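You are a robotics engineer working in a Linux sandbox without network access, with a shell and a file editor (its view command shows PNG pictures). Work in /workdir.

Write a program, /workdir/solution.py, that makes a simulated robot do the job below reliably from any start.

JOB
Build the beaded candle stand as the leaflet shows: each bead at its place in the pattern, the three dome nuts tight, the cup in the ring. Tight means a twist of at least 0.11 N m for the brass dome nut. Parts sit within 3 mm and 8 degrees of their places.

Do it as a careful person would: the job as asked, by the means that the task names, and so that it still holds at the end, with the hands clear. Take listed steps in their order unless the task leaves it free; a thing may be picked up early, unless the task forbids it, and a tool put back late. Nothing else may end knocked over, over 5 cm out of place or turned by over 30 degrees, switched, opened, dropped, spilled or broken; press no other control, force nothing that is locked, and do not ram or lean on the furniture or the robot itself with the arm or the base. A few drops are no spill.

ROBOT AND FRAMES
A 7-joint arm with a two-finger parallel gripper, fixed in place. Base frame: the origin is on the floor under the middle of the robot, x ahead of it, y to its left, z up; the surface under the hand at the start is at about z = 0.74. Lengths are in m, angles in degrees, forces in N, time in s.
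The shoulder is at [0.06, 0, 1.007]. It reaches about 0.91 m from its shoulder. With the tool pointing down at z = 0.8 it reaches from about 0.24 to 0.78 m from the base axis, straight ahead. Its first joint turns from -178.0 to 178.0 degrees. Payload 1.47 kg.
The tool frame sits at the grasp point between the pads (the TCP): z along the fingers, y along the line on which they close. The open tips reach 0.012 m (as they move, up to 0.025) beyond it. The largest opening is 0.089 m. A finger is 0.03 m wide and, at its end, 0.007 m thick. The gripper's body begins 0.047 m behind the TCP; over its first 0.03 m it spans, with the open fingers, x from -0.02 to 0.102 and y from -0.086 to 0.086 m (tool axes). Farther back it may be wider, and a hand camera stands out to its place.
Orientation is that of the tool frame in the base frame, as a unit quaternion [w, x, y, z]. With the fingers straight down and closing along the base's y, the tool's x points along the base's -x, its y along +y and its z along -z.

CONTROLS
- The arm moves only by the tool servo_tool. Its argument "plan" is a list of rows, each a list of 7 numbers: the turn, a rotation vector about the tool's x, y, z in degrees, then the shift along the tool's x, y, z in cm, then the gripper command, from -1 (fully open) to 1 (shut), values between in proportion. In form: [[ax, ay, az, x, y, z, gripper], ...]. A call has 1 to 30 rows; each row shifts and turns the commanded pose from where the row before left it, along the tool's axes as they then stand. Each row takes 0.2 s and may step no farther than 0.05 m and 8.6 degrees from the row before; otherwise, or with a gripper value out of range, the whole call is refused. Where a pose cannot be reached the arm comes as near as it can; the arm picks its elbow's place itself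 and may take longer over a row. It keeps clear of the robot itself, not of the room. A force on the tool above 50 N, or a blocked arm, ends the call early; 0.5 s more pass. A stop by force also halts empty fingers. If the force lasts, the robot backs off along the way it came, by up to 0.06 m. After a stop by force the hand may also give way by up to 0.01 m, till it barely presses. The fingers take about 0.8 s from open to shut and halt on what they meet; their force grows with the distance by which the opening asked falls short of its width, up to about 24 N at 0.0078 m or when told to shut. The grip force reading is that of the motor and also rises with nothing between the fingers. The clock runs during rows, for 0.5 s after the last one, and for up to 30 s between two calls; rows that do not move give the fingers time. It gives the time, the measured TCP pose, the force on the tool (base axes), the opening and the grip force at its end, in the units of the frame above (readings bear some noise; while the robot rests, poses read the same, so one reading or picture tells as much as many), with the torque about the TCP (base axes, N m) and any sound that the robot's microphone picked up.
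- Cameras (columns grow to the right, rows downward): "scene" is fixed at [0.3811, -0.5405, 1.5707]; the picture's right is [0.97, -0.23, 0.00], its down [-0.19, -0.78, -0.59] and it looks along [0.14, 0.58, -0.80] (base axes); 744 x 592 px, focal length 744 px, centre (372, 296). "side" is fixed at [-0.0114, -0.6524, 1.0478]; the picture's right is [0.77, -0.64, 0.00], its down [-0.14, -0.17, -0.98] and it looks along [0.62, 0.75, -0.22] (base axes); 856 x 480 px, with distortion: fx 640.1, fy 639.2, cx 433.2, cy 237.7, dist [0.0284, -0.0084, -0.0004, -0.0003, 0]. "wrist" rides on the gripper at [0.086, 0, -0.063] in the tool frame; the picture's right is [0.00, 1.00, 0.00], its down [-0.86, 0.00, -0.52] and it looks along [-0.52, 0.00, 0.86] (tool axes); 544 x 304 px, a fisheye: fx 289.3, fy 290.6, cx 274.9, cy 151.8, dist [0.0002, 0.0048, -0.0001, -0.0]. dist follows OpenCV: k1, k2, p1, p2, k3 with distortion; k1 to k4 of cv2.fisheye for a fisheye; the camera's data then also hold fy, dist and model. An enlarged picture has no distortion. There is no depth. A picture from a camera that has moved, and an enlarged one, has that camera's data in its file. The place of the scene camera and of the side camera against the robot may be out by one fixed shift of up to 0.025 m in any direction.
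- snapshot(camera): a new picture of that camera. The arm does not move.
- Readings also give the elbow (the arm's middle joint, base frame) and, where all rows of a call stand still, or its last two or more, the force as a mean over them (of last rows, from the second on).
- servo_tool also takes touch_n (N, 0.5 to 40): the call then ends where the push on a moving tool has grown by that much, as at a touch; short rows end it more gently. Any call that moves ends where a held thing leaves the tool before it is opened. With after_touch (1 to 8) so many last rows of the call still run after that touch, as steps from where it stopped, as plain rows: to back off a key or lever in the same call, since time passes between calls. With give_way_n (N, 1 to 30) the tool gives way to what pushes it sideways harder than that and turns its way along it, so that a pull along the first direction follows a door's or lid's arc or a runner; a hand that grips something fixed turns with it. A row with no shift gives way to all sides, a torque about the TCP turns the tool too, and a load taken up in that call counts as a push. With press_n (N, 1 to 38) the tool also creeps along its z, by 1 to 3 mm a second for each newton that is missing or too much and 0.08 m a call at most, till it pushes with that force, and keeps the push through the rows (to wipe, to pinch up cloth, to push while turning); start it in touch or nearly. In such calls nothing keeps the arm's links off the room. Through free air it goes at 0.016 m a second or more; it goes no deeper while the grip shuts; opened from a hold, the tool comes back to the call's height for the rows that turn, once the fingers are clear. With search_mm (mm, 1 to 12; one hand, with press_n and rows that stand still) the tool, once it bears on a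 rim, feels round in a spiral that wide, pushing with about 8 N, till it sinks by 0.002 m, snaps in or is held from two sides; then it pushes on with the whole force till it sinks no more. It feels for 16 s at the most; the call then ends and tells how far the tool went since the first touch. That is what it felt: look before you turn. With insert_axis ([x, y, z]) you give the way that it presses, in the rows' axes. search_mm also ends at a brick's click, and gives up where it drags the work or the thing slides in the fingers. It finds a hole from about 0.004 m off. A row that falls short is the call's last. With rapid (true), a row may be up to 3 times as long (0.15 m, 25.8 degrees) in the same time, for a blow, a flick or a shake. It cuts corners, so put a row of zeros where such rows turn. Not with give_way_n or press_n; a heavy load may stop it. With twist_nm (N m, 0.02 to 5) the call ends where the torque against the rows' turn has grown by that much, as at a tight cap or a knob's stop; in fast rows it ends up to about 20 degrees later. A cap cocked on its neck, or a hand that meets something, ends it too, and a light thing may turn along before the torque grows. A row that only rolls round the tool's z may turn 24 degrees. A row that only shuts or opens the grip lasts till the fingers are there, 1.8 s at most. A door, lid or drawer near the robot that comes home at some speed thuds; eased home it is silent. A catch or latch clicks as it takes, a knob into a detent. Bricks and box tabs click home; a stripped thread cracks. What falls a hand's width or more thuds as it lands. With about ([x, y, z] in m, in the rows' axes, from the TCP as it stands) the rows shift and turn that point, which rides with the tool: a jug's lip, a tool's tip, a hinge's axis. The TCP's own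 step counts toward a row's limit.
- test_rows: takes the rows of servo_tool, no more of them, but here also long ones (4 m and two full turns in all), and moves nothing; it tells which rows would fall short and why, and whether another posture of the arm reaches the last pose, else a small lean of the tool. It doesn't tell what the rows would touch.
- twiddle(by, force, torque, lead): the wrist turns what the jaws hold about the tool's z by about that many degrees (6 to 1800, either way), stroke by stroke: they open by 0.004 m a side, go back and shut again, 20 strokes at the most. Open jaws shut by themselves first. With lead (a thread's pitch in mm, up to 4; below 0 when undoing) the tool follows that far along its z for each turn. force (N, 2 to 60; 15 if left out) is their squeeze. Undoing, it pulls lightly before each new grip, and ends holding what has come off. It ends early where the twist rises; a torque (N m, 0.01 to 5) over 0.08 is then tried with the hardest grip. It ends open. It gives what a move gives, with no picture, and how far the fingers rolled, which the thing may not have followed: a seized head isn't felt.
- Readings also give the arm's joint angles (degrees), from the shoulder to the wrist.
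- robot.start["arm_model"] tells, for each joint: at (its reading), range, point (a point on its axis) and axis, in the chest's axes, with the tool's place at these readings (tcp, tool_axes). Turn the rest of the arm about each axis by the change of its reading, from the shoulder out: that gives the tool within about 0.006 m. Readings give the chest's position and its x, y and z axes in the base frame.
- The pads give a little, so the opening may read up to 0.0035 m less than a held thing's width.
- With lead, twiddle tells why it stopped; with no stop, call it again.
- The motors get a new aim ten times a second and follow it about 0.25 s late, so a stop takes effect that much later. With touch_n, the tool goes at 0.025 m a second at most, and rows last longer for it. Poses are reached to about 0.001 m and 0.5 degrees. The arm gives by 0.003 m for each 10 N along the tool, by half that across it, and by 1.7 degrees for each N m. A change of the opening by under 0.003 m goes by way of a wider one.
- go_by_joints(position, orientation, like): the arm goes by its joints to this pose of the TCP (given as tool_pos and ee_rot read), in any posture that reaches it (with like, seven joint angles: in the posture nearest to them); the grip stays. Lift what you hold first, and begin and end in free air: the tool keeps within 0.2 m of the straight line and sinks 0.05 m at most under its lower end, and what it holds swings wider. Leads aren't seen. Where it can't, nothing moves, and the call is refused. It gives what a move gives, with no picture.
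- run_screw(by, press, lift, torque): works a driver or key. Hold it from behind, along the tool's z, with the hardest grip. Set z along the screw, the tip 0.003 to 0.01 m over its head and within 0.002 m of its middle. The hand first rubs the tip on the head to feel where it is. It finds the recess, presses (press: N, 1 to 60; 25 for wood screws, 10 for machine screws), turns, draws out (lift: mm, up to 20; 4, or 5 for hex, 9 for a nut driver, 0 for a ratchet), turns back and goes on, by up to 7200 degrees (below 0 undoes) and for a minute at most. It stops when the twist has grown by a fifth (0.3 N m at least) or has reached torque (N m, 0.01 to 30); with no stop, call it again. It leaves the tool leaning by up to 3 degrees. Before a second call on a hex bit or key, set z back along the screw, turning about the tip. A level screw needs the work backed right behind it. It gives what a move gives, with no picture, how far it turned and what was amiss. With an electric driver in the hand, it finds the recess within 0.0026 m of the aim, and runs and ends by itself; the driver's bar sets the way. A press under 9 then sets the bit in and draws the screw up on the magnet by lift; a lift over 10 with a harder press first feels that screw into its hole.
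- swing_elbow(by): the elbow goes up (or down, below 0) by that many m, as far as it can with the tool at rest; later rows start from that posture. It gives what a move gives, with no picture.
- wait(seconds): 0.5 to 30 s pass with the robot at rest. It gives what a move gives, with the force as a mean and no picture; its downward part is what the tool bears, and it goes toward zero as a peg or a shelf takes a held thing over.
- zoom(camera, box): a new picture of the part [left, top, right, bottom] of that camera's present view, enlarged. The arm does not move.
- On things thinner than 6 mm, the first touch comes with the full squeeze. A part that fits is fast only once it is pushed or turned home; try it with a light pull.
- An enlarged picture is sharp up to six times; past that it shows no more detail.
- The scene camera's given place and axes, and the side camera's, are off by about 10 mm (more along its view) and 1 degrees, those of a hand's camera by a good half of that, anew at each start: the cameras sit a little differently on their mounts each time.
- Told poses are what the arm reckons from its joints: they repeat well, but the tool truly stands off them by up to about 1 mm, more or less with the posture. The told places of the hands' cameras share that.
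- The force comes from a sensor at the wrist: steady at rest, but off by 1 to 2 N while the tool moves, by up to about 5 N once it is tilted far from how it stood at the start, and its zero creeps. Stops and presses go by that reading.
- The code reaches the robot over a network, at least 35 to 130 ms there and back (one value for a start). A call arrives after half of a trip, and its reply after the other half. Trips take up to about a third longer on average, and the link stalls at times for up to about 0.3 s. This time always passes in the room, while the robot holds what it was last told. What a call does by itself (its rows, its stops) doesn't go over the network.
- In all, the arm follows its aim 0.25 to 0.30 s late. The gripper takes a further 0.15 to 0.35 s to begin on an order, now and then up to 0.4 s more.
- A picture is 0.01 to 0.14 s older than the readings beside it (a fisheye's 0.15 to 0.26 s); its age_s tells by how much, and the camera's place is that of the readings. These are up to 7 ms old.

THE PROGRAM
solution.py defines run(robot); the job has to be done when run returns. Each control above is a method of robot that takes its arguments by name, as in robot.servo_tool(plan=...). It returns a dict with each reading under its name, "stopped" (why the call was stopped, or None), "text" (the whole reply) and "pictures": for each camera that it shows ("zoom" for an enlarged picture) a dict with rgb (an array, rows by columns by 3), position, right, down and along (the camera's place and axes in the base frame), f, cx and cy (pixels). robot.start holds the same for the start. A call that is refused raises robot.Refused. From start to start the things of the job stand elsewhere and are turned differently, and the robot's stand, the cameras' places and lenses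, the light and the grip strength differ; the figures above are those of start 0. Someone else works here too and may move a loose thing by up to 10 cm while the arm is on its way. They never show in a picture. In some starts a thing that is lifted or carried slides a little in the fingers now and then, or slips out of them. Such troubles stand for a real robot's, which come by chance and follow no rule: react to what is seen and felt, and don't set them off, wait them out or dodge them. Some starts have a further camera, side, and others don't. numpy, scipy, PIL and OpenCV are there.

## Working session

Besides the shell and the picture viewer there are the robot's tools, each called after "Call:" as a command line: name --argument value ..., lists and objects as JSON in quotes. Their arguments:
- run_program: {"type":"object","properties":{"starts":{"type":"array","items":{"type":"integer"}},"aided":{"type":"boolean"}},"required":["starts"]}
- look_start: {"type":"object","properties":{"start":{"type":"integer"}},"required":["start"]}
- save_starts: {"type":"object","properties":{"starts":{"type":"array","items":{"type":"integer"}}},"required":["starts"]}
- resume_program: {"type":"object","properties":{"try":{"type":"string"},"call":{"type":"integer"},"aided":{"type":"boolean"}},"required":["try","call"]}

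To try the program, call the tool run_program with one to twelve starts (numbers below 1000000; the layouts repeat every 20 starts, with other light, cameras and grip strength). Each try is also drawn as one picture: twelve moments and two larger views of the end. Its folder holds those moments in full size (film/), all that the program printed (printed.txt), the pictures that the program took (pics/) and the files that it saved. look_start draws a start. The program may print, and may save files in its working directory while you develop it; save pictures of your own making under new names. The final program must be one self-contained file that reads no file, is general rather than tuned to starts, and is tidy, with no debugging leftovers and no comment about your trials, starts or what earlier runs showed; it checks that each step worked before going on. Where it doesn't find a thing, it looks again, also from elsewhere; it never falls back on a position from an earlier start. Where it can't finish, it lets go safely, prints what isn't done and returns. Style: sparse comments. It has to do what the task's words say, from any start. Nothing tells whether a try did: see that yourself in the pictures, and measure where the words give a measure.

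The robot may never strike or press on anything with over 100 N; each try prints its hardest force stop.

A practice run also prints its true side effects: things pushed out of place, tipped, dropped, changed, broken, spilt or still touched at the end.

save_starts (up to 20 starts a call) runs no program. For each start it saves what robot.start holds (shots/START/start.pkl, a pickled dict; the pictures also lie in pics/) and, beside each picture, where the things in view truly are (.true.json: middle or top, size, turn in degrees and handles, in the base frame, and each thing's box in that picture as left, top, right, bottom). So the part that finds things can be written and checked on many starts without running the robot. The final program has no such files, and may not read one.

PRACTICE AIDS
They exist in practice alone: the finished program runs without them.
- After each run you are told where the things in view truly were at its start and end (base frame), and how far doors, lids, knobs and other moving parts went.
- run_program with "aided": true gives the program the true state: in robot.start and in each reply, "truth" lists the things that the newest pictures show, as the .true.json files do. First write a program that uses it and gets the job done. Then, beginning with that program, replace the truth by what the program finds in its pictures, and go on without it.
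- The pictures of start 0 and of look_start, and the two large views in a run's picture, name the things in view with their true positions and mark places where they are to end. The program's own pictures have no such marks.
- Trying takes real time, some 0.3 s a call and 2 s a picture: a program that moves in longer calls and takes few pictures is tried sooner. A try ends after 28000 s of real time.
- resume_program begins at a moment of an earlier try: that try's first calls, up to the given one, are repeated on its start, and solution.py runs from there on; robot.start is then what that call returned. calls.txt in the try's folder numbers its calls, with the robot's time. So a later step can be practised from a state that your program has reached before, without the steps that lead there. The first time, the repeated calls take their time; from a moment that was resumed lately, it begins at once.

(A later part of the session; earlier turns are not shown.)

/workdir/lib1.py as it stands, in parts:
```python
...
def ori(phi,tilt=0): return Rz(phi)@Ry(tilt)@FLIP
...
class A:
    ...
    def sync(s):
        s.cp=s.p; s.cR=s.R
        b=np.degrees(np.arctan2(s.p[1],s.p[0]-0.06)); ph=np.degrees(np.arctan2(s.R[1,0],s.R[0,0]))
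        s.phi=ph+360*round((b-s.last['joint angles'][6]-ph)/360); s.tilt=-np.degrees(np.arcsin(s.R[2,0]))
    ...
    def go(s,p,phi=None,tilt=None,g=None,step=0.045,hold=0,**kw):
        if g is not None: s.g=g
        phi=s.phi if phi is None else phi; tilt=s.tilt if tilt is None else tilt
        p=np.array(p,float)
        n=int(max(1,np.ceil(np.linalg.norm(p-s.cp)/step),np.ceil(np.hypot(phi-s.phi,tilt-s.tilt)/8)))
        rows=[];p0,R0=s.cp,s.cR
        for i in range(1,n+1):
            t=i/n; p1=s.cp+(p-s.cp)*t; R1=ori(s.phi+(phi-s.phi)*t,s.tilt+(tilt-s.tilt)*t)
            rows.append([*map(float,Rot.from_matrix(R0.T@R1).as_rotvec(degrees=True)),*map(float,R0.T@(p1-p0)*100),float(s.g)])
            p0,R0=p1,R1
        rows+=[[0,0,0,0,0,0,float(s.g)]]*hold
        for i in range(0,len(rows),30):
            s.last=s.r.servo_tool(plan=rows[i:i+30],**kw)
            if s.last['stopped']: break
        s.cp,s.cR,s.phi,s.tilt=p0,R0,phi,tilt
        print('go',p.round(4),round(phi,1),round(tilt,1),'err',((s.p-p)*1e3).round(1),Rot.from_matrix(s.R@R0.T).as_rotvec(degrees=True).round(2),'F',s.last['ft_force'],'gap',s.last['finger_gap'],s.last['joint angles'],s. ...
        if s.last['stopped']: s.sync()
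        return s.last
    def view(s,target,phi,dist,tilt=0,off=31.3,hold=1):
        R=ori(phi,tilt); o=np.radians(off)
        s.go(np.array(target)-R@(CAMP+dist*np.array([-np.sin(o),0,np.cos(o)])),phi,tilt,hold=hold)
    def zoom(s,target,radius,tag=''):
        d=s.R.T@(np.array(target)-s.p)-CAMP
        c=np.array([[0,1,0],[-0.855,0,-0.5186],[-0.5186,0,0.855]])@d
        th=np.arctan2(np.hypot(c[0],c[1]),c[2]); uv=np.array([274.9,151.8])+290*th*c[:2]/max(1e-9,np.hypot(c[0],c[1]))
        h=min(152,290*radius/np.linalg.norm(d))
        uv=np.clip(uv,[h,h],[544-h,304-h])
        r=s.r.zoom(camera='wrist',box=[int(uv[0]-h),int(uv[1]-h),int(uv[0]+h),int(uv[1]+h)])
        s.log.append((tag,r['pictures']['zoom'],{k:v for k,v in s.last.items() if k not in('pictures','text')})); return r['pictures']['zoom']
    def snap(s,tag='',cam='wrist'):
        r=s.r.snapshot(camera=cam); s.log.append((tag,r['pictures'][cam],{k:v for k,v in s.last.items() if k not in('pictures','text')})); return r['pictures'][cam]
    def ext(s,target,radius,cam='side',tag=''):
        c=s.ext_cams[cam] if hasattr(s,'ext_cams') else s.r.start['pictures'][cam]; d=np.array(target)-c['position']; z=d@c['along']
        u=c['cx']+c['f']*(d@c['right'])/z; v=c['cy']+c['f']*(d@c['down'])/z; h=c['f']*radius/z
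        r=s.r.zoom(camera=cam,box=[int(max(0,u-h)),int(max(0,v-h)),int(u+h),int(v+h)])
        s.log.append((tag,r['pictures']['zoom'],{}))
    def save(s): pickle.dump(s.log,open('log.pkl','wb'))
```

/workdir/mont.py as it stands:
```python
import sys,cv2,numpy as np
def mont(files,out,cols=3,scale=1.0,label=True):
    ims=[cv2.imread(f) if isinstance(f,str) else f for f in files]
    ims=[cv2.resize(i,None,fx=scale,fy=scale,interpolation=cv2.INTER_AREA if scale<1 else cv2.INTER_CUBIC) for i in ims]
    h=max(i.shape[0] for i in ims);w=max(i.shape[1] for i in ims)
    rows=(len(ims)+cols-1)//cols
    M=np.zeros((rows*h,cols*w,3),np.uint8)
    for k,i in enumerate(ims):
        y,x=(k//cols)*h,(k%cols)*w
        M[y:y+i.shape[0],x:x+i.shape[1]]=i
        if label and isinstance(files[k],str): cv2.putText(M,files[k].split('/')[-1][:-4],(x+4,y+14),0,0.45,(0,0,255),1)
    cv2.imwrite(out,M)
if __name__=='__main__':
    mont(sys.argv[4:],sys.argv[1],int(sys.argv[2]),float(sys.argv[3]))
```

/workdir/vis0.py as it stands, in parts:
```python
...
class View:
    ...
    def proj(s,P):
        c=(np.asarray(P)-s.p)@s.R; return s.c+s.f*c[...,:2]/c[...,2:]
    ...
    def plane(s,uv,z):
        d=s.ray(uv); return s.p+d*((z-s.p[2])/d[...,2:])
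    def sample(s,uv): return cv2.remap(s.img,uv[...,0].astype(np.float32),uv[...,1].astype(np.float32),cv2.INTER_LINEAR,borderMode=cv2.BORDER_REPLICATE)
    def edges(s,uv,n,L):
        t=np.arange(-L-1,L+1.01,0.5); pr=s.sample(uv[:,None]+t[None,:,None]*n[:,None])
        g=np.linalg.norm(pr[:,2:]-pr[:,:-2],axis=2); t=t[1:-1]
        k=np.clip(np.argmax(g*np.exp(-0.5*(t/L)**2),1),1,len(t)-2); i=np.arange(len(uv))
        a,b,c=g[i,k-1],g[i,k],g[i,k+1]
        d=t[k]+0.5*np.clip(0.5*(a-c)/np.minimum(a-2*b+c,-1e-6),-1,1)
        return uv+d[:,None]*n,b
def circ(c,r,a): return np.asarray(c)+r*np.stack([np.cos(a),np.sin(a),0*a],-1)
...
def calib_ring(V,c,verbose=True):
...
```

View /workdir/tmp/m2.png

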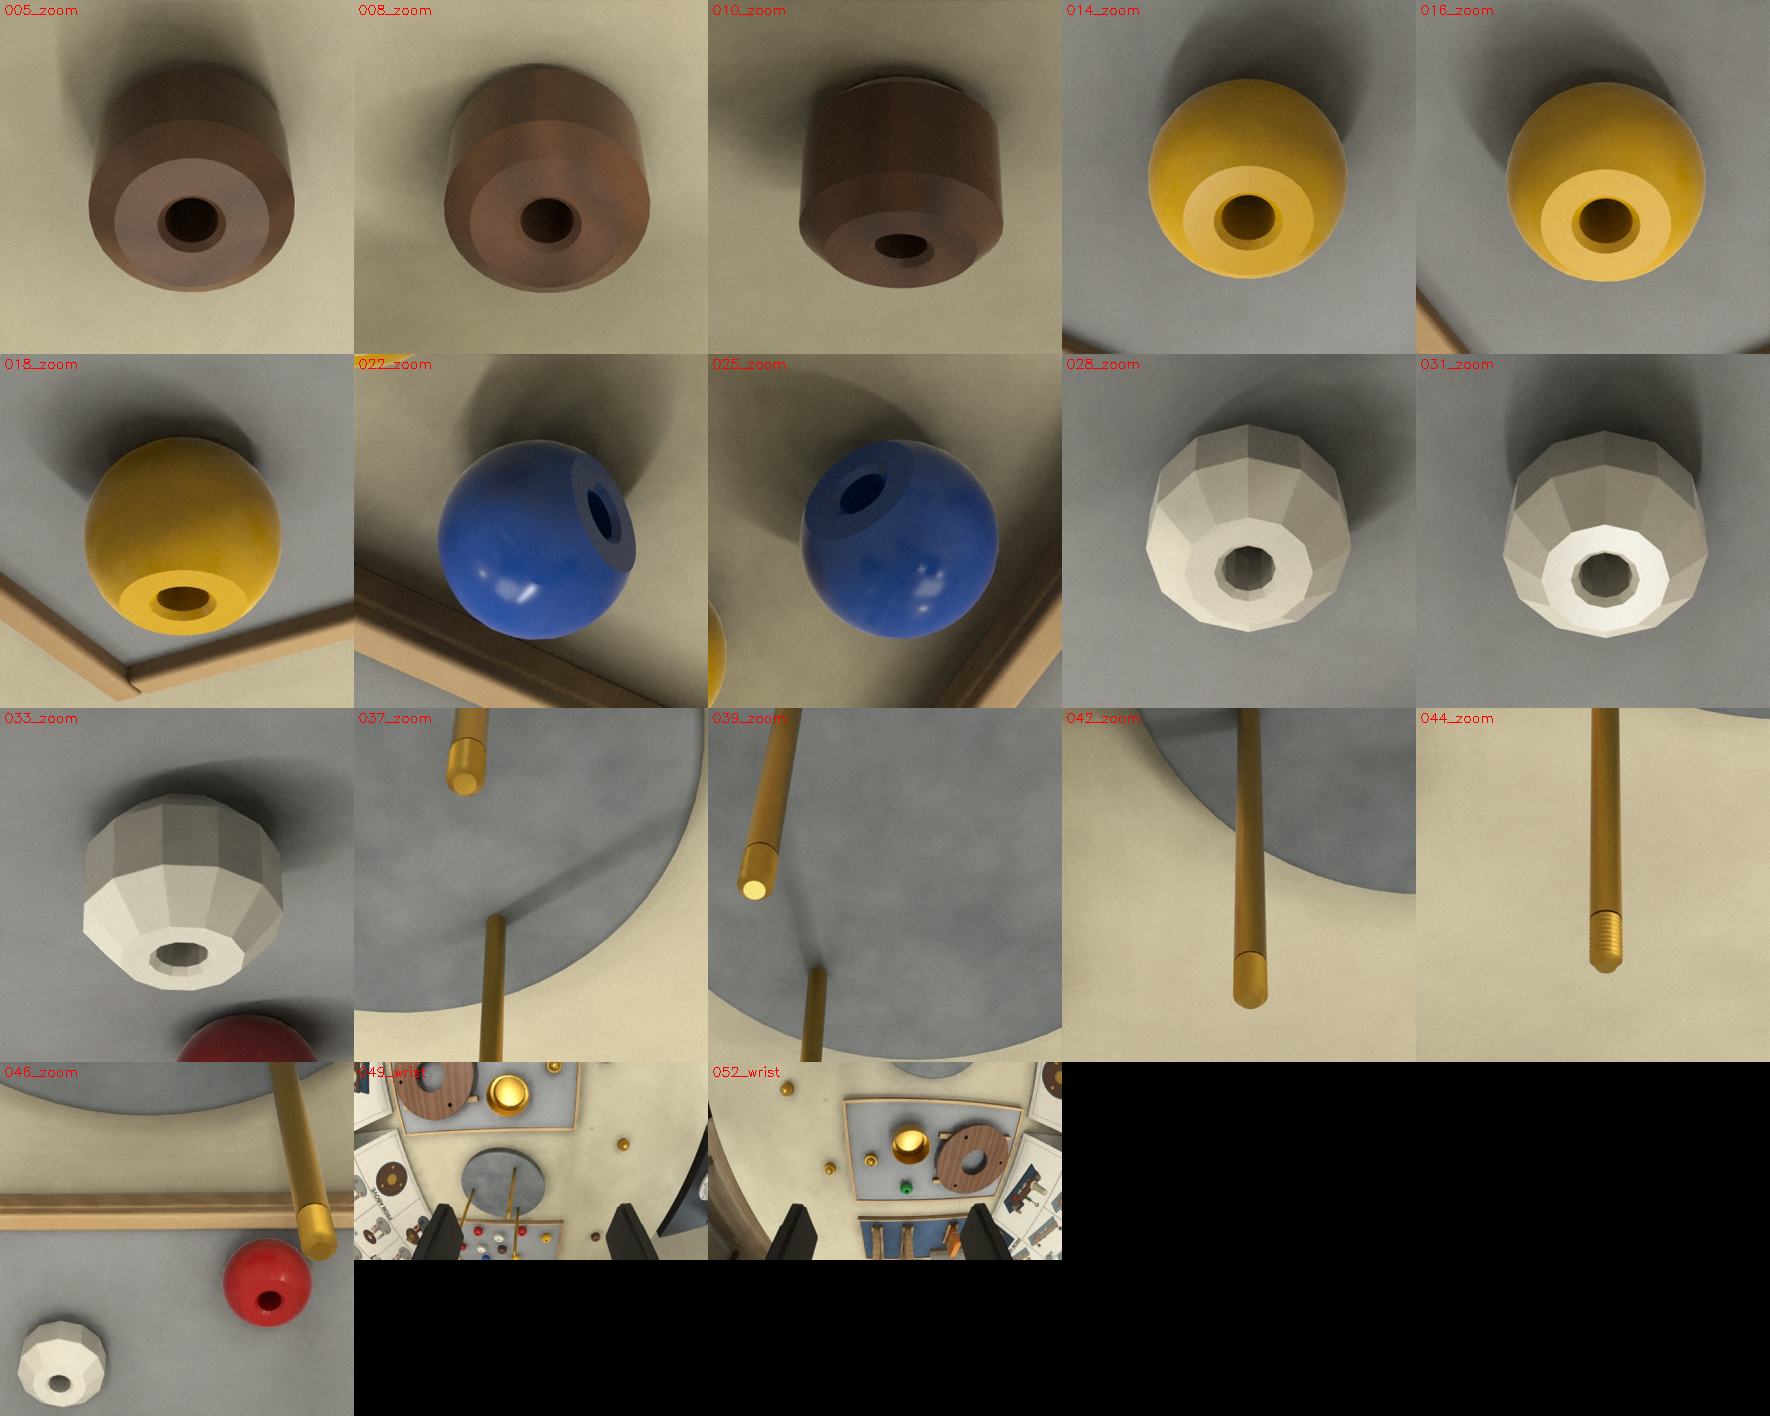

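```bash
cd /workdir; cat >> vis0.py <<'EOF'
AN=np.linspace(0,2*np.pi,72,endpoint=False)
def lathe(prof): return np.concatenate([circ([0,0,z],r,AN) for r,z in prof])
def outline(v,P,n=80):
    uv=v.proj(P); h=cv2.convexHull(uv.astype(np.float32),returnPoints=False)[:,0]; h=np.r_[h,h[0]]
    seg=np.diff(uv[h],axis=0); ln=np.linalg.norm(seg,axis=1); cs=np.r_[0,np.cumsum(ln)]
    s=(np.arange(n)+.5)/n*cs[-1]; k=np.searchsorted(cs,s)-1; w=((s-cs[k])/ln[k])[:,None]
    t=seg[k]/ln[k,None]
    return (lambda P:P[h[k]]*(1-w)+P[h[k+1]]*w),np.stack([t[:,1],-t[:,0]],1)
def fitshape(V,model,x0,Ls=(12,8,5,3,2),n=100,draw=None,prior=None):
    x=np.array(x0,float)
    for L in Ls:
        M=[]
        for v in V:
            for j,P in enumerate(model(x)):
                f,nn=outline(v,P,n); u=v.proj(f(P)); e,st=v.edges(u,nn,L); ok=((u>3)&(u<np.array(v.rgb.shape[1::-1])-4)).all(1)
                M.append((v,j,f,nn*ok[:,None],e))
        def res(x):
            B=model(x); return np.concatenate([((v.proj(f(B[j]))-e)*nn).sum(1) for v,j,f,nn,e in M]+[(x-x0)*(0.05 if prior is None else prior)])
        r=least_squares(res,x,loss='cauchy',f_scale=L/4); x=r.x
    ims=[]
    for v in V:
        im=v.rgb[:,:,::-1].copy()
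        for P in model(x):
            f,nn=outline(v,P,n)
            for u in v.proj(f(P)): cv2.circle(im,(int(round(u[0])),int(round(u[1]))),1,(255,0,255),-1)
        ims.append(im)
    return x,np.median(abs(r.fun[r.fun!=0])),ims
EOF
cat > t3.py <<'EOF'
from vis0 import *
import mont
np.set_printoptions(suppress=True,linewidth=160,legacy='1.25')
L=pickle.load(open('runs/003_start10/log.pkl','rb'))+pickle.load(open('runs/005_start10/log.pkl','rb'))
V=[View(p) for t,p,r in L if t=='ring']
x=calib_ring(V,[0.692,-0.22,0.766],False); fix=x[:6]
G=lambda n:[View(p,fix) for t,p,r in L if t==n]
IM=[]
m=lambda x:[(lathe([(x[3],0),(x[3],-8)])+x[:3])/1e3,(lathe([(x[4],0)])+x[:3])/1e3]
r=fitshape(V,m,[691,-220.6,767,66,22]); print('ring',r[0].round(2),r[1]); IM+=r[2][6:7]
B=G('base')
def m(x): return [(lathe([(x[3],0),(x[3],-x[7])])+x[:3])/1e3]+[(lathe([(x[6],0),(x[6],x[5]-1),(1.5,x[5])])+c)/1e3 for c in circ(x[:3],x[8],np.radians(x[4]+np.arange(3)*120))]
r=fitshape(B,m,[619,-20,756,75,0,108,2.5,15,52],Ls=(20,12,8,5,3,2)); print('base',r[0].round(2),r[1]); IM+=r[2][4:]
c=circ(r[0][:3],52,np.radians(np.array(r[0][4]+120)))
m=lambda x:[(lathe([(x[3],-100),(x[3],-x[5]),(x[4],0)])+x[:3])/1e3,(lathe([(x[4],0)])+x[:3])/1e3,(lathe([(2.5,-x[6])])+x[:3])/1e3]
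r=fitshape(G('tip'),m,[c[0],c[1],c[2]+r[0][5],2.5,1.5,1,9],Ls=(6,4,3,2),n=200); print('tip',c,r[0].round(2),r[1]); IM+=r[2][3:4]
def holes(x): return [(lathe([(x[3],9)])+x[:3])/1e3,(lathe([(x[4],9-x[5])])+x[:3])/1e3]
zs=np.linspace(-9,9,19)
m=lambda x:holes(x)+[(lathe(zip(np.sqrt(x[6]**2-zs**2),zs))+x[:3])/1e3,(lathe([(x[7],9)])+x[:3])/1e3]
r=fitshape(G('yellow'),m,[523.5,127.5,758,3.7,2.9,.8,11.5,7.2],Ls=(6,4,3,2)); print('yellow',r[0].round(2),r[1]); IM+=r[2][2:]
m=lambda x:holes(x)+[(lathe([(x[7],-9),(x[6],-x[8]),(x[6],x[8]),(x[7],9)])+x[:3])/1e3,(lathe([(x[7],9)])+x[:3])/1e3,(lathe([(x[6],x[8])])+x[:3])/1e3]
r=fitshape(G('brown'),m,[399.5,148.5,750,3.7,2.9,.8,11.5,8.5,6],Ls=(8,6,4,3,2)); print('brown',r[0].round(2),r[1]); IM+=r[2][2:]
r=fitshape(G('white'),m,[685.5,184.5,758,3.7,2.9,.8,11.3,7,4.5],Ls=(8,6,4,3,2)); print('white',r[0].round(2),r[1]); IM+=r[2][1:]
mont.mont(IM,'tmp/m.png',4,0.8)
EOF
python3 t3.py
```

```text
ring [ 690.91 -220.91  767.04   65.6    23.96] 0.7447666029286405
base [608.7  -20.94 758.47  73.93   0.73 105.34   2.21  20.42  49.26] 1.0482430867277384
tip [582.13166649  23.75671241 758.4702612 ] [582.12  23.82 863.95   2.46   1.57   1.12   9.3 ] 0.916441477272942
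yellow [522.85 127.3  758.19   3.78   2.96   0.81  11.52   7.2 ] 0.44965295388015974
brown [399.55 148.13 750.15   3.74   2.97   1.19  11.55   8.56   5.65] 0.9266742929225438
white [685.09 183.96 757.95   3.57   2.91   1.05  11.4    6.88   3.91] 1.1559036290886127
```

View /workdir/tmp/m.png

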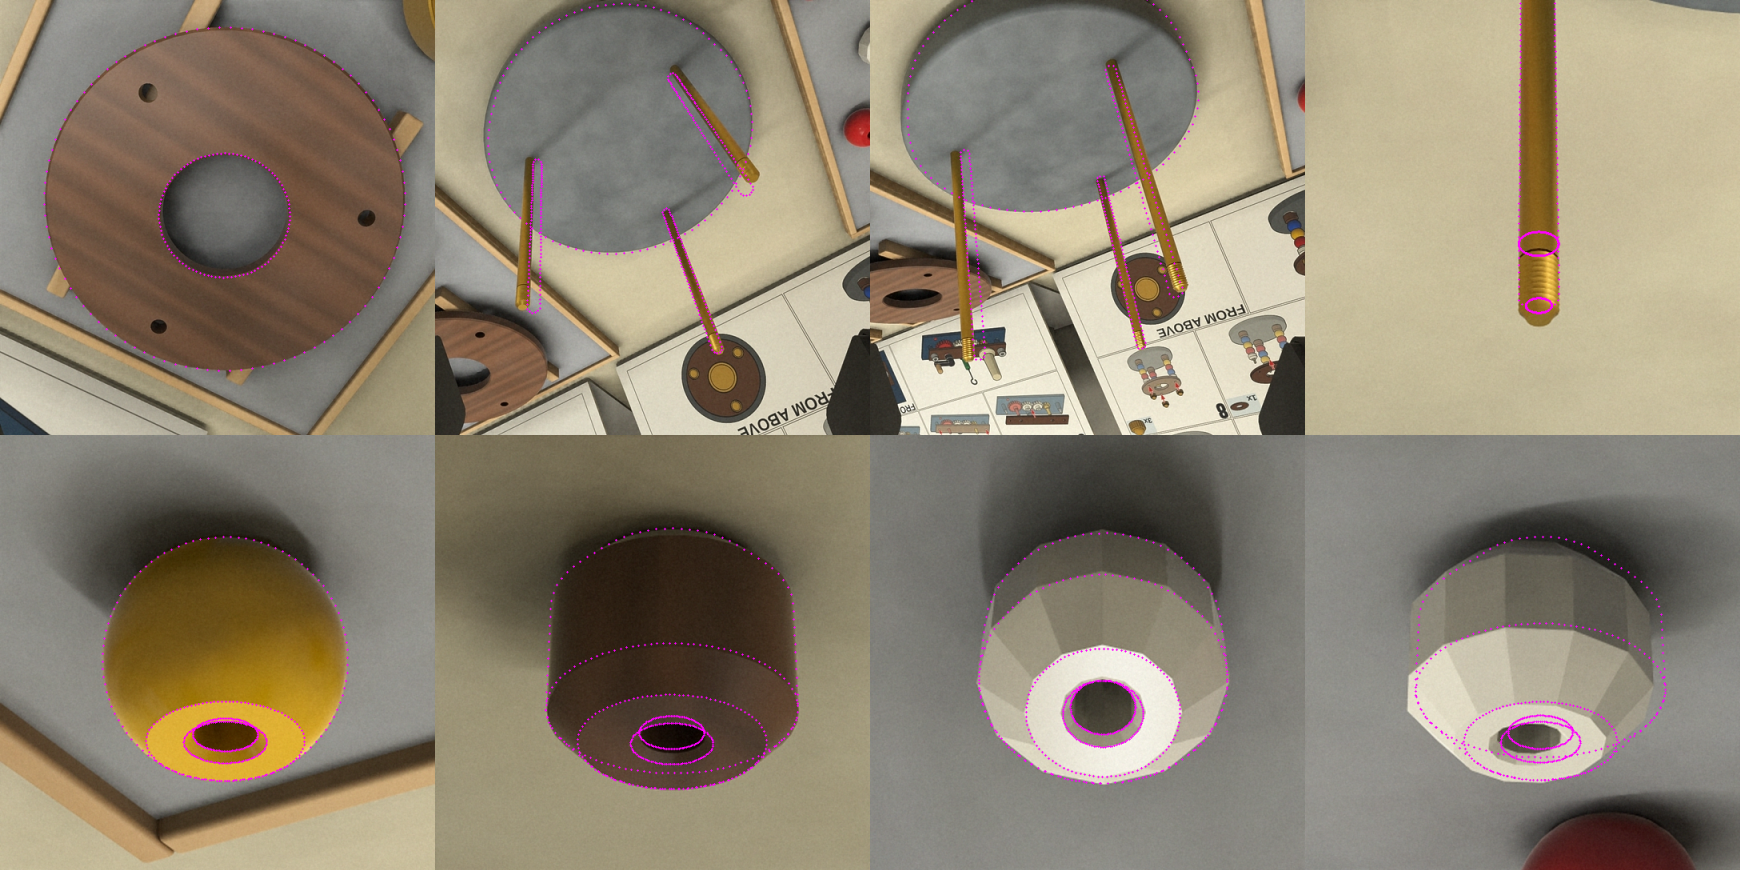

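```bash
cd /workdir; cat > t4.py <<'EOF'
exec(open('t3.py').read().split("IM=[]")[0])
IM=[];B=G('base'); print(fix.round(5).tolist())
def m(x): return [(lathe([(x[3]-1,0),(x[3],-1),(x[3],741.1-x[2])])+x[:3])/1e3]+[(lathe([(x[6],0),(x[6],x[5]-2),(1.5,x[5])])+c)/1e3 for c in circ(x[:3],x[7],np.radians(x[4]+np.arange(3)*120))]
r=fitshape(B,m,[608.5,-21,756,73,0.5,109,2.5,52],Ls=(5,4,3,2)); print('base',r[0].round(2),r[1]); IM+=r[2][5:]
m=lambda x:[(lathe([(x[3],-100),(x[3],-x[5]),(x[4],0)])+x[:3])/1e3,(lathe([(x[4],0)])+x[:3])/1e3,(lathe([(2.5,-x[6])])+x[:3])/1e3]
r=fitshape(G('tip'),m,[582.1,23.8,865.3,2.5,1.4,2.2,10],Ls=(6,4,3,2),n=300); print('tip',r[0].round(2),r[1]); IM+=[cv2.resize(r[2][3][290:426,240:376],None,fx=4,fy=4),cv2.resize(r[2][1][190:326,10:146],None,fx=4,fy=4)]
mont.mont(IM,'tmp/m.png',3,0.9)
for t,p,r in L:
    if t=='fing':
        v=View(p,fix); print(v.plane([[214,328],[292,466]],0.749),v.plane([[383,440],[465,408]],0.76)); break
EOF
python3 t4.py
```

```text
[-0.00166, -0.00252, 0.00926, -0.01646, 0.00039, -0.00299]
base [605.81 -20.8  760.36  74.5    0.49 103.94   2.42  52.02] 0.6194904484455828
tip [582.    23.83 865.92   2.46   1.51   1.93  10.85] 0.7721134290158578
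[[ 0.40028018 -0.10068781  0.749     ]
 [ 0.45202204 -0.24287672  0.749     ]] [[ 0.523237   -0.21554657  0.76      ]
 [ 0.58960807 -0.19364922  0.76      ]]
```

View /workdir/tmp/m.png

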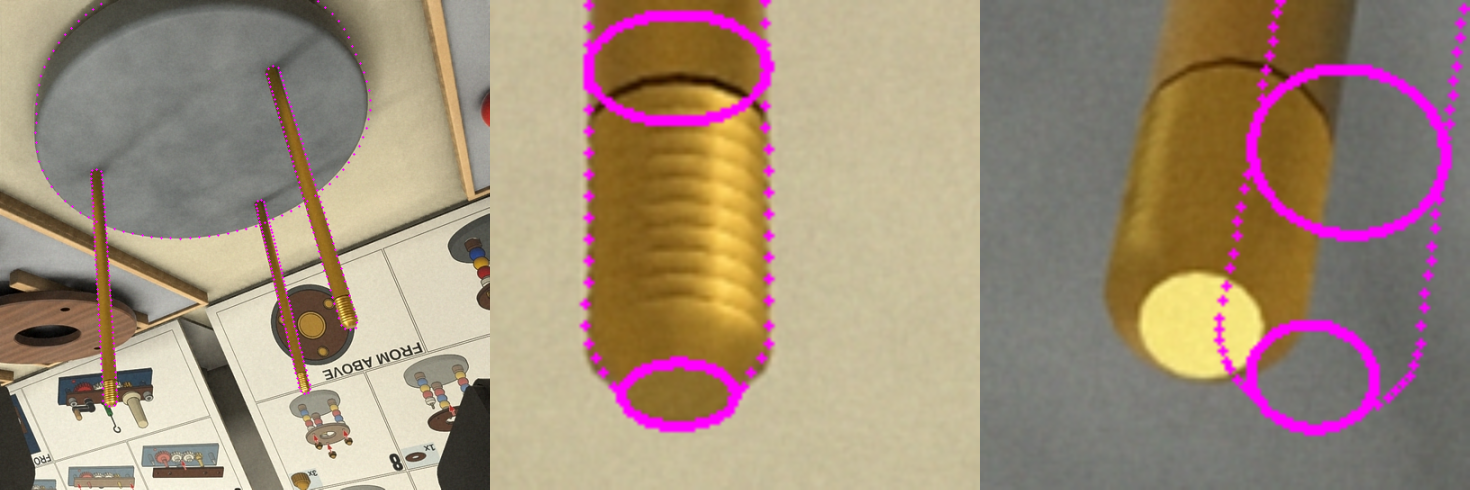

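```bash
cd /workdir; sed -i 's/\[582.1,23.8,865.3,2.5,1.4,2.2,10\]/[579.4,23.9,864.2,2.5,1.5,2,9]/; s/\[608.5,-21,756,73,0.5,109,2.5,52\]/[605.8,-20.8,758,75,0.5,106,2.5,52]/' t4.py; python3 t4.py | sed -n 2,3p
cat lib1.py | sed 's/rows.append(\[\*map(float,Rot.from_matrix(R0.T@R1).as_rotvec(degrees=True)),\*map(float,R0.T@(p1-p0)\*100),float(s.g)\])/rv=Rot.from_matrix(R0.T@R1).as_rotvec(degrees=True).round(2); d=(R0.T@(p1-p0)*100).round(2); rows.append([*map(float,rv),*map(float,d),float(s.g)])/; s/            p0,R0=p1,R1/            p0,R0=p0+R0@d\/100,R0@Rot.from_rotvec(rv,degrees=True).as_matrix()/' > l && mv l lib1.py
cat lib1.py > solution.py; cat >> solution.py <<'EOF'
def G(gap): return round(1-gap/0.0445,2)
def run(robot):
    np.set_printoptions(suppress=True)
    a=A(robot)
    q=Rot.from_matrix(ori(90)).as_quat()
    a.last=robot.go_by_joints(position=[0.48,0,1.03],orientation=[float(q[3]),*map(float,q[:3])],like=[0,-10,0,115,0,75,-90]); a.sync()
    for name,P,r,views in [('nut',[0.400,-0.1007,0.749],0.02,[(90,.16,0),(0,.16,0),(0,.16,30),(-90,.16,0)]),('cup',[0.5896,-0.1936,0.762],0.04,[(-90,.19,0),(0,.19,0),(90,.19,0),(140,.19,32)])]:
        a.go([a.cp[0],a.cp[1],max(0.92,a.cp[2])],tilt=0)
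        for phi,dist,tilt in views:
            a.view(P,phi,dist,tilt,hold=2); a.zoom(P,r,name)
        a.ext(P,r*2,tag=name+'side')
    c=robot.start['pictures']['side']['position']; P=np.array([0.40,-0.1,0.96]); ph=np.degrees(np.arctan2(P[1]-c[1],P[0]-c[0]))
    a.go(P,ph,0,g=G(0.03),hold=2); a.ext(a.p+[0,0,0.03],0.08,tag='grip')
    a.go(P,ph+90,0,hold=2); a.ext(a.p+[0,0,0.04],0.13,tag='grip')
    B=np.array([0.3997,0.1488,0.749])
    a.go([B[0],B[1],0.85],150,0,g=G(0.033),hold=2)
    a.go([B[0],B[1],0.767],step=0.02,hold=2); a.ext(B+[0,0,0.01],0.04,tag='pick')
    a.go(a.cp,g=G(0.018)); print(a.last['finger_force']); a.go(a.cp,hold=2); print(a.last['finger_force'])
    a.go([B[0],B[1],0.90],hold=2); a.zoom(a.p-[0,0,0.018],0.025,'held')
    T=np.array([0.5795,0.0246,0.863])
    a.go(T+[0,0,0.027+0.012],hold=2); a.zoom(a.p-[0,0,0.027],0.028,'hover'); a.ext(T+[0,0,0.01],0.04,tag='hoverside')
    a.go(T+[0,0,0.027-0.012],step=0.004,touch_n=4); a.zoom(a.p-[0,0,0.018],0.028,'in')
    a.go(T+[0,0,0.027-0.062],step=0.005,touch_n=4); a.go(a.cp,hold=2); a.ext(T,0.08,tag='deep')
    r=a.go(a.cp,g=G(0.033)); print(r['text'])
    a.go(T+[0,0,0.05]); a.snap('after')
    a.save()
    print(' '*3000)
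EOF
```

```text
base [605.81 -20.8  760.37  74.5    0.48 103.94   2.42  52.01] 0.6112147372491628
tip [579.05  23.89 863.76   2.49   1.54   1.33   8.67] 0.7616471419866927
```

Call:
run_program --starts '[10]'

```text
start 10: the program ran to its end; ended at 55 s after 43 calls; force stops 0; side effects: none; picture: runs/006_start10/film.png
truly, at the start (base frame, m): brown wooden bead middle [0.756, 0.128, 0.757], turned 165.0 degrees; brown wooden bead middle [0.4, 0.149, 0.749], turned -129.0 degrees; brown wooden bead middle [0.632, 0.185, 0.757], turned -90.0 degrees; red round bead middle [0.578, 0.102, 0.757], turned 179.0 degrees; yellow round bead middle [0.511, 0.325, 0.749], turned -81.0 degrees; blue round bead middle [0.543, 0.306, 0.751], turned 6.0 degrees; blue round bead middle [0.686, 0.242, 0.757], turned -90.0 degrees; red round bead middle [0.74, 0.185, 0.757], turned -90.0 degrees; yellow round bead middle [0.524, 0.128, 0.757], turned -90.0 degrees; yellow round bead middle [0.601, 0.226, 0.757], turned 34.0 degrees; blue round bead middle [0.776, 0.338, 0.749], turned -123.0 degrees; red round bead middle [0.678, 0.109, 0.757], turned 96.0 degrees; white faceted bead middle [0.632, 0.128, 0.757], turned -90.0 degrees; white faceted bead middle [0.686, 0.185, 0.757], turned -90.0 degrees; white faceted bead middle [0.714, 0.323, 0.749], turned 46.0 degrees; wooden top ring middle [0.692, -0.22, 0.762], turned -90.0 degrees
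truly, at the end (base frame, m): brown wooden bead middle [0.756, 0.128, 0.757], turned 165.0 degrees; brown wooden bead middle [0.452, 0.189, 0.749], turned -129.0 degrees; brown wooden bead middle [0.632, 0.185, 0.757], turned -90.0 degrees; red round bead middle [0.578, 0.102, 0.757], turned 179.0 degrees; yellow round bead middle [0.511, 0.325, 0.749], turned -81.0 degrees; blue round bead middle [0.543, 0.306, 0.751], turned 6.0 degrees; blue round bead middle [0.686, 0.242, 0.757], turned -90.0 degrees; red round bead middle [0.74, 0.185, 0.757], turned -90.0 degrees; yellow round bead middle [0.524, 0.128, 0.757], turned -90.0 degrees; yellow round bead middle [0.601, 0.226, 0.757], turned 34.0 degrees; blue round bead middle [0.776, 0.338, 0.749], turned -123.0 degrees; red round bead middle [0.678, 0.109, 0.757], turned 96.0 degrees; white faceted bead middle [0.632, 0.128, 0.757], turned -90.0 degrees; white faceted bead middle [0.686, 0.185, 0.757], turned -90.0 degrees; white faceted bead middle [0.714, 0.323, 0.749], turned 46.0 degrees; wooden top ring middle [0.692, -0.22, 0.762], turned -90.0 degrees
```

```bash
cd /workdir; tail -n 25 runs/006*/printed.txt | cut -c1-190 | grep -v '^ *$' | grep -v chest; P=runs/006_start10/pics; python3 -c "
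import pickle,mont,cv2
L=pickle.load(open('runs/006_start10/log.pkl','rb'))
mont.mont([cv2.resize(p['rgb'][:,:,::-1],None,fx=544/p['rgb'].shape[1],fy=544/p['rgb'].shape[1]) for t,p,r in L if t!='grip'][1:],'tmp/m2.png',6,0.55)
mont.mont([p['rgb'][:,:,::-1] for t,p,r in L if t=='grip'],'tmp/m.png',2,1)
import numpy as np
for t,p,r in L:
    if t=='grip':
        d=np.array([0.4,-0.1,0.96])-p['position']; print(p['f']/(d@p['along'])/1000,'px/mm',d)
"
```

```text
go [0.3997 0.1488 0.767 ] 150 0 err [0.4 1.4 0.6] [ 0.33 -0.09 -0.38] F [0.1, -0.1, 0.1] gap 0.0175 [-4.1, 6.5, 26.7, 149.5, -6.4, 24.6, -121.3] 
0.1
go [0.3997 0.1488 0.767 ] 150 0 err [0.4 1.4 0.6] [ 0.33 -0.09 -0.38] F [0.1, -0.1, -0.1] gap 0.0175 [-4.1, 6.5, 26.7, 149.5, -6.4, 24.6, -121.3] 
0.0
go [0.3997 0.1488 0.9   ] 150 0 err [0.2 0.3 0.6] [ 0.33 -0.09 -0.38] F [0.1, -0.1, -0.1] gap 0.0175 [-3.2, -15.6, 26.1, 143.1, 9.1, 51.1, -133.2] 
go [0.5795 0.0246 0.902 ] 150 0 err [ 0.3 -0.1 -0.2] [ 0.36  0.02 -0.38] F [0.3, -0.3, -0.1] gap 0.0175 [-12.4, 13.8, 16.1, 111.4, -4.2, 55.4, -144.0] 
go [0.5795 0.0246 0.878 ] 150 0 err [-0.1  0.4  0.3] [ 0.36  0.02 -0.38] F [0.0, -0.6, 0.0] gap 0.0175 [-15.0, 15.8, 18.9, 113.2, -6.0, 51.9, -142.7] 
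go [0.5795 0.0246 0.828 ] 150 0 err [ 0.4  1.1 -0.1] [ 0.33 -0.09 -0.38] F [0.0, -0.1, -0.1] gap 0.0175 [-14.2, 20.8, 18.0, 115.5, -8.5, 44.9, -141.0] 
go [0.5795 0.0247 0.828 ] 150 0 err [0.3 0.9 0.1] [ 0.33 -0.09 -0.38] F [0.2, 0.1, -0.1] gap 0.0175 [-14.3, 20.8, 18.0, 115.6, -8.5, 44.9, -141.0] 
go [0.5795 0.0247 0.828 ] 150 0 err [0.3 0.9 0.1] [ 0.33 -0.09 -0.38] F [0.1, 0.0, -0.3] gap 0.0329 [-14.3, 20.8, 18.0, 115.6, -8.4, 44.9, -141.0] 
clock: 54.0
tool_pos: [0.5798, 0.0256, 0.8281]
ee_rot: [0.0, 0.262, 0.965, 0.003]
ft_force: [0.1, 0.0, -0.3]
mean force: [0.07, -0.02, -0.2]
ft_torque: [0.0, 0.02, 0.01]
finger_gap: 0.0329
finger_force: 0.0
joint angles: [-14.3, 20.8, 18.0, 115.6, -8.4, 44.9, -141.0]
elbow: [0.2099, -0.0212, 1.263]
joints allow a turn about the tool's z of: [360.0, -60.0]
go [0.5795 0.0246 0.913 ] 150 0 err [-0.1  0.7  0.4] [ 0.44 -0.12 -0.38] F [0.3, -0.5, 0.2] gap 0.0329 [-15.6, 13.1, 19.6, 110.6, -4.8, 56.9, -143.4] 
2.970595645073528 px/mm [ 0.3621  0.5312 -0.1217]
1.8189394086710202 px/mm [ 0.3621  0.5312 -0.1217]
```

View /workdir/tmp/m2.png

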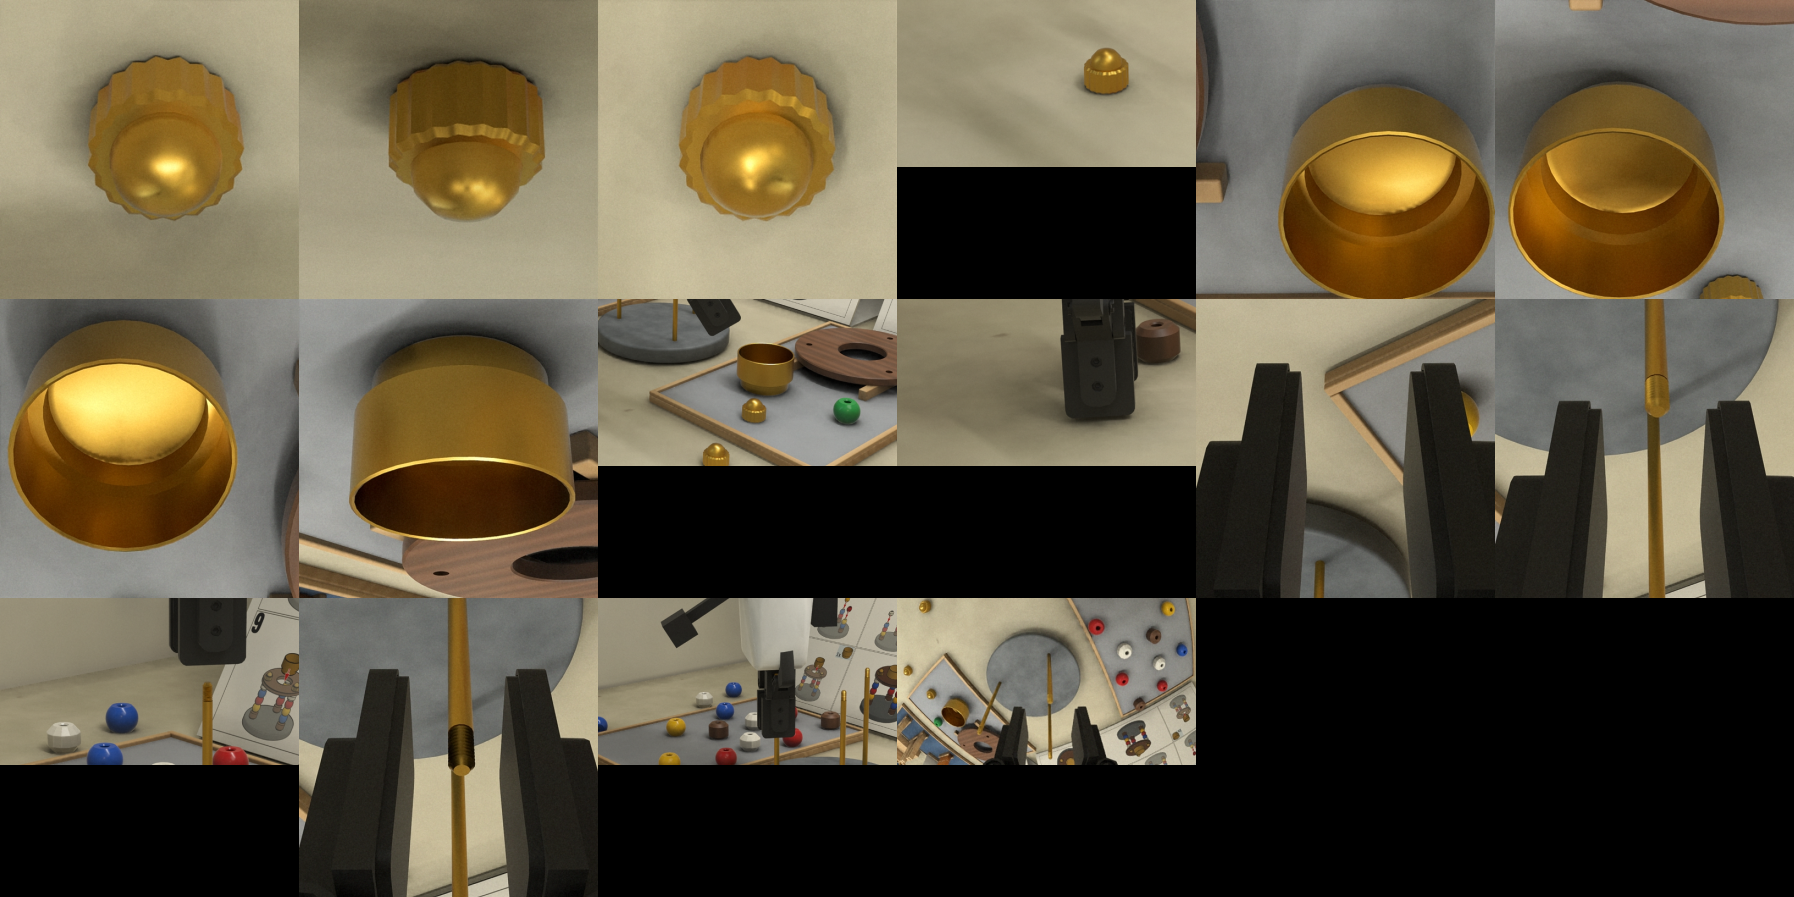

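View /workdir/tmp/m.png

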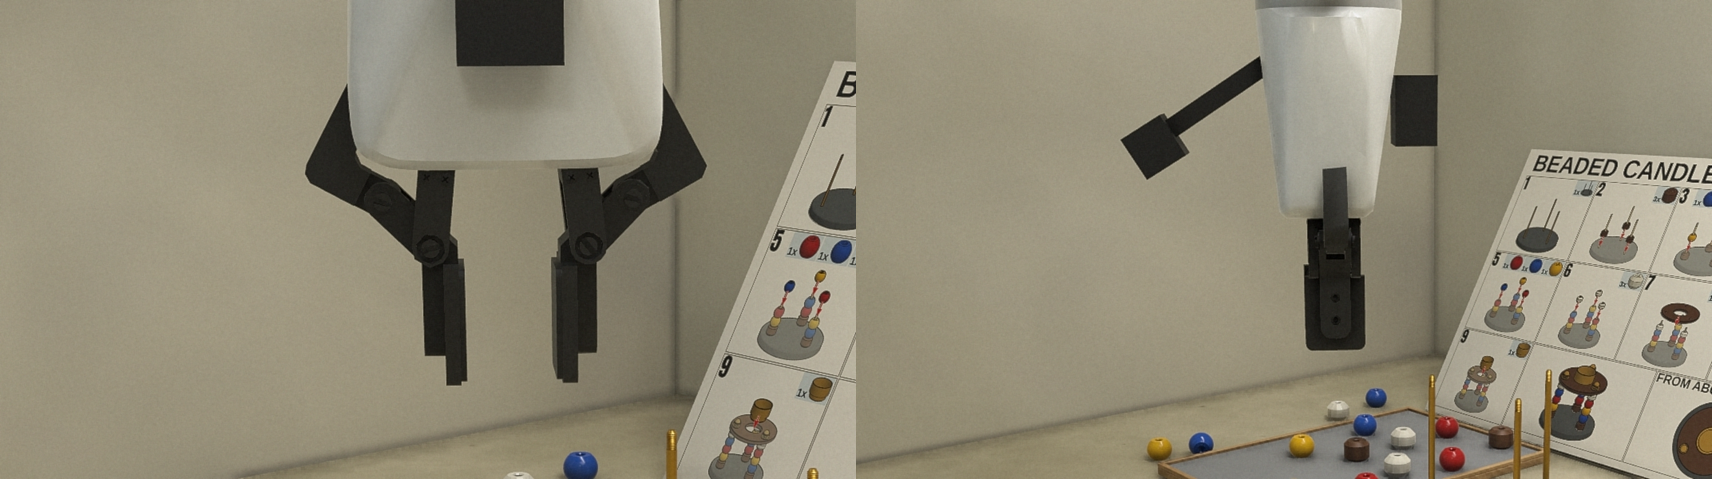

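```bash
cd /workdir; cat > t5.py <<'EOF'
from vis0 import *
import mont
np.set_printoptions(suppress=True,linewidth=160,legacy='1.25')
L=pickle.load(open('runs/006_start10/log.pkl','rb'))+pickle.load(open('runs/003_start10/log.pkl','rb'))
fix=np.array([-0.00166, -0.00252, 0.00926, -0.01646, 0.00039, -0.00299])
G=lambda n:[View(p,fix) for t,p,r in L if t==n]
def chroma(V):
    for v in V:
        i=v.img; v.img=np.dstack([200*(i[...,0]-i[...,2])/(i[...,0]+i[...,2]+10)]*3).astype(np.float32)
    return V
IM=[]
t=np.linspace(0,np.pi/2,10)
m=lambda x:[(lathe([(x[3],0),(x[3],x[4])]+list(zip(x[5]*np.cos(t),x[6]+x[5]*np.sin(t))))+x[:3])/1e3]
r=fitshape(chroma(G('nut')),m,[401,-102.5,741,10,11,7,12.5],Ls=(20,12,8,6,4,3)); print('nut',r[0].round(2),r[1]); IM+=r[2][1:3]
m=lambda x:[(lathe([(x[3],0),(x[4],x[5]),(x[4],x[6])])+x[:3])/1e3]
r=fitshape(chroma(G('cup')),m,[580,-187,749,22,26,8,32],Ls=(30,20,12,8,6,4,3)); print('cup',r[0].round(2),r[1]); IM+=r[2][3:4]
B=G('base')
# rod feet / base top
for k,uv in ((5,[(106,190),(303,72),(289,223)]),):
    v=B[k]
    for c in circ([0.6058,-0.0208,0],0.052,np.radians(0.5+np.arange(3)*120)):
        d=v.p-c; d[2]=0; d/=np.linalg.norm(d); z=np.arange(0.750,0.766,0.0005)
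        P=c+d*0.0025+np.outer(z,[0,0,1]); s=v.sample(v.proj(P)[None])[0]; q=(s[:,0]-s[:,2]); print('foot',z[np.argmax(q>q[-1]/2)])
mont.mont(IM,'tmp/m.png',3,0.8)
EOF
python3 t5.py
cat lib1.py > solution.py; cat >> solution.py <<'EOF'
def run(robot):
    import io,contextlib
    np.set_printoptions(suppress=True)
    a=A(robot)
    ph=-90 if a.phi<0 else 90
    q=Rot.from_matrix(ori(ph)).as_quat()
    a.last=robot.go_by_joints(position=[0.5,0,1.09],orientation=[float(q[3]),*map(float,q[:3])],like=[0,-10,0,105,0,85,-ph]); a.sync()
    s=np.sign(ph)
    with contextlib.redirect_stdout(io.StringIO()):
        for y,phi in ((-s*0.235,ph),(0,ph),(0,-ph),(s*0.235,-ph)):
            a.go([0.55,y,1.09],phi,0,hold=1)
            r=robot.zoom(camera='wrist',box=[110,0,440,304]); a.log.append(('survey',r['pictures']['zoom'],{k:v for k,v in a.last.items() if k not in('pictures','text')}))
        a.go([0.58,0.05,1.02],-s*165,35,hold=1)
        r=robot.zoom(camera='wrist',box=[120,0,424,304]); a.log.append(('leaflet',r['pictures']['zoom'],{k:v for k,v in a.last.items() if k not in('pictures','text')}))
    a.save()
EOF
```

```text
nut [ 399.98 -101.86  742.06   10.44    8.01    7.98    9.16] 1.5539921433614676
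cup [ 581.01 -185.58  750.12   20.98   26.29   10.97   32.09] 0.9568147851296536
foot 0.7609999999999988
foot 0.7604999999999988
foot 0.7609999999999988
```

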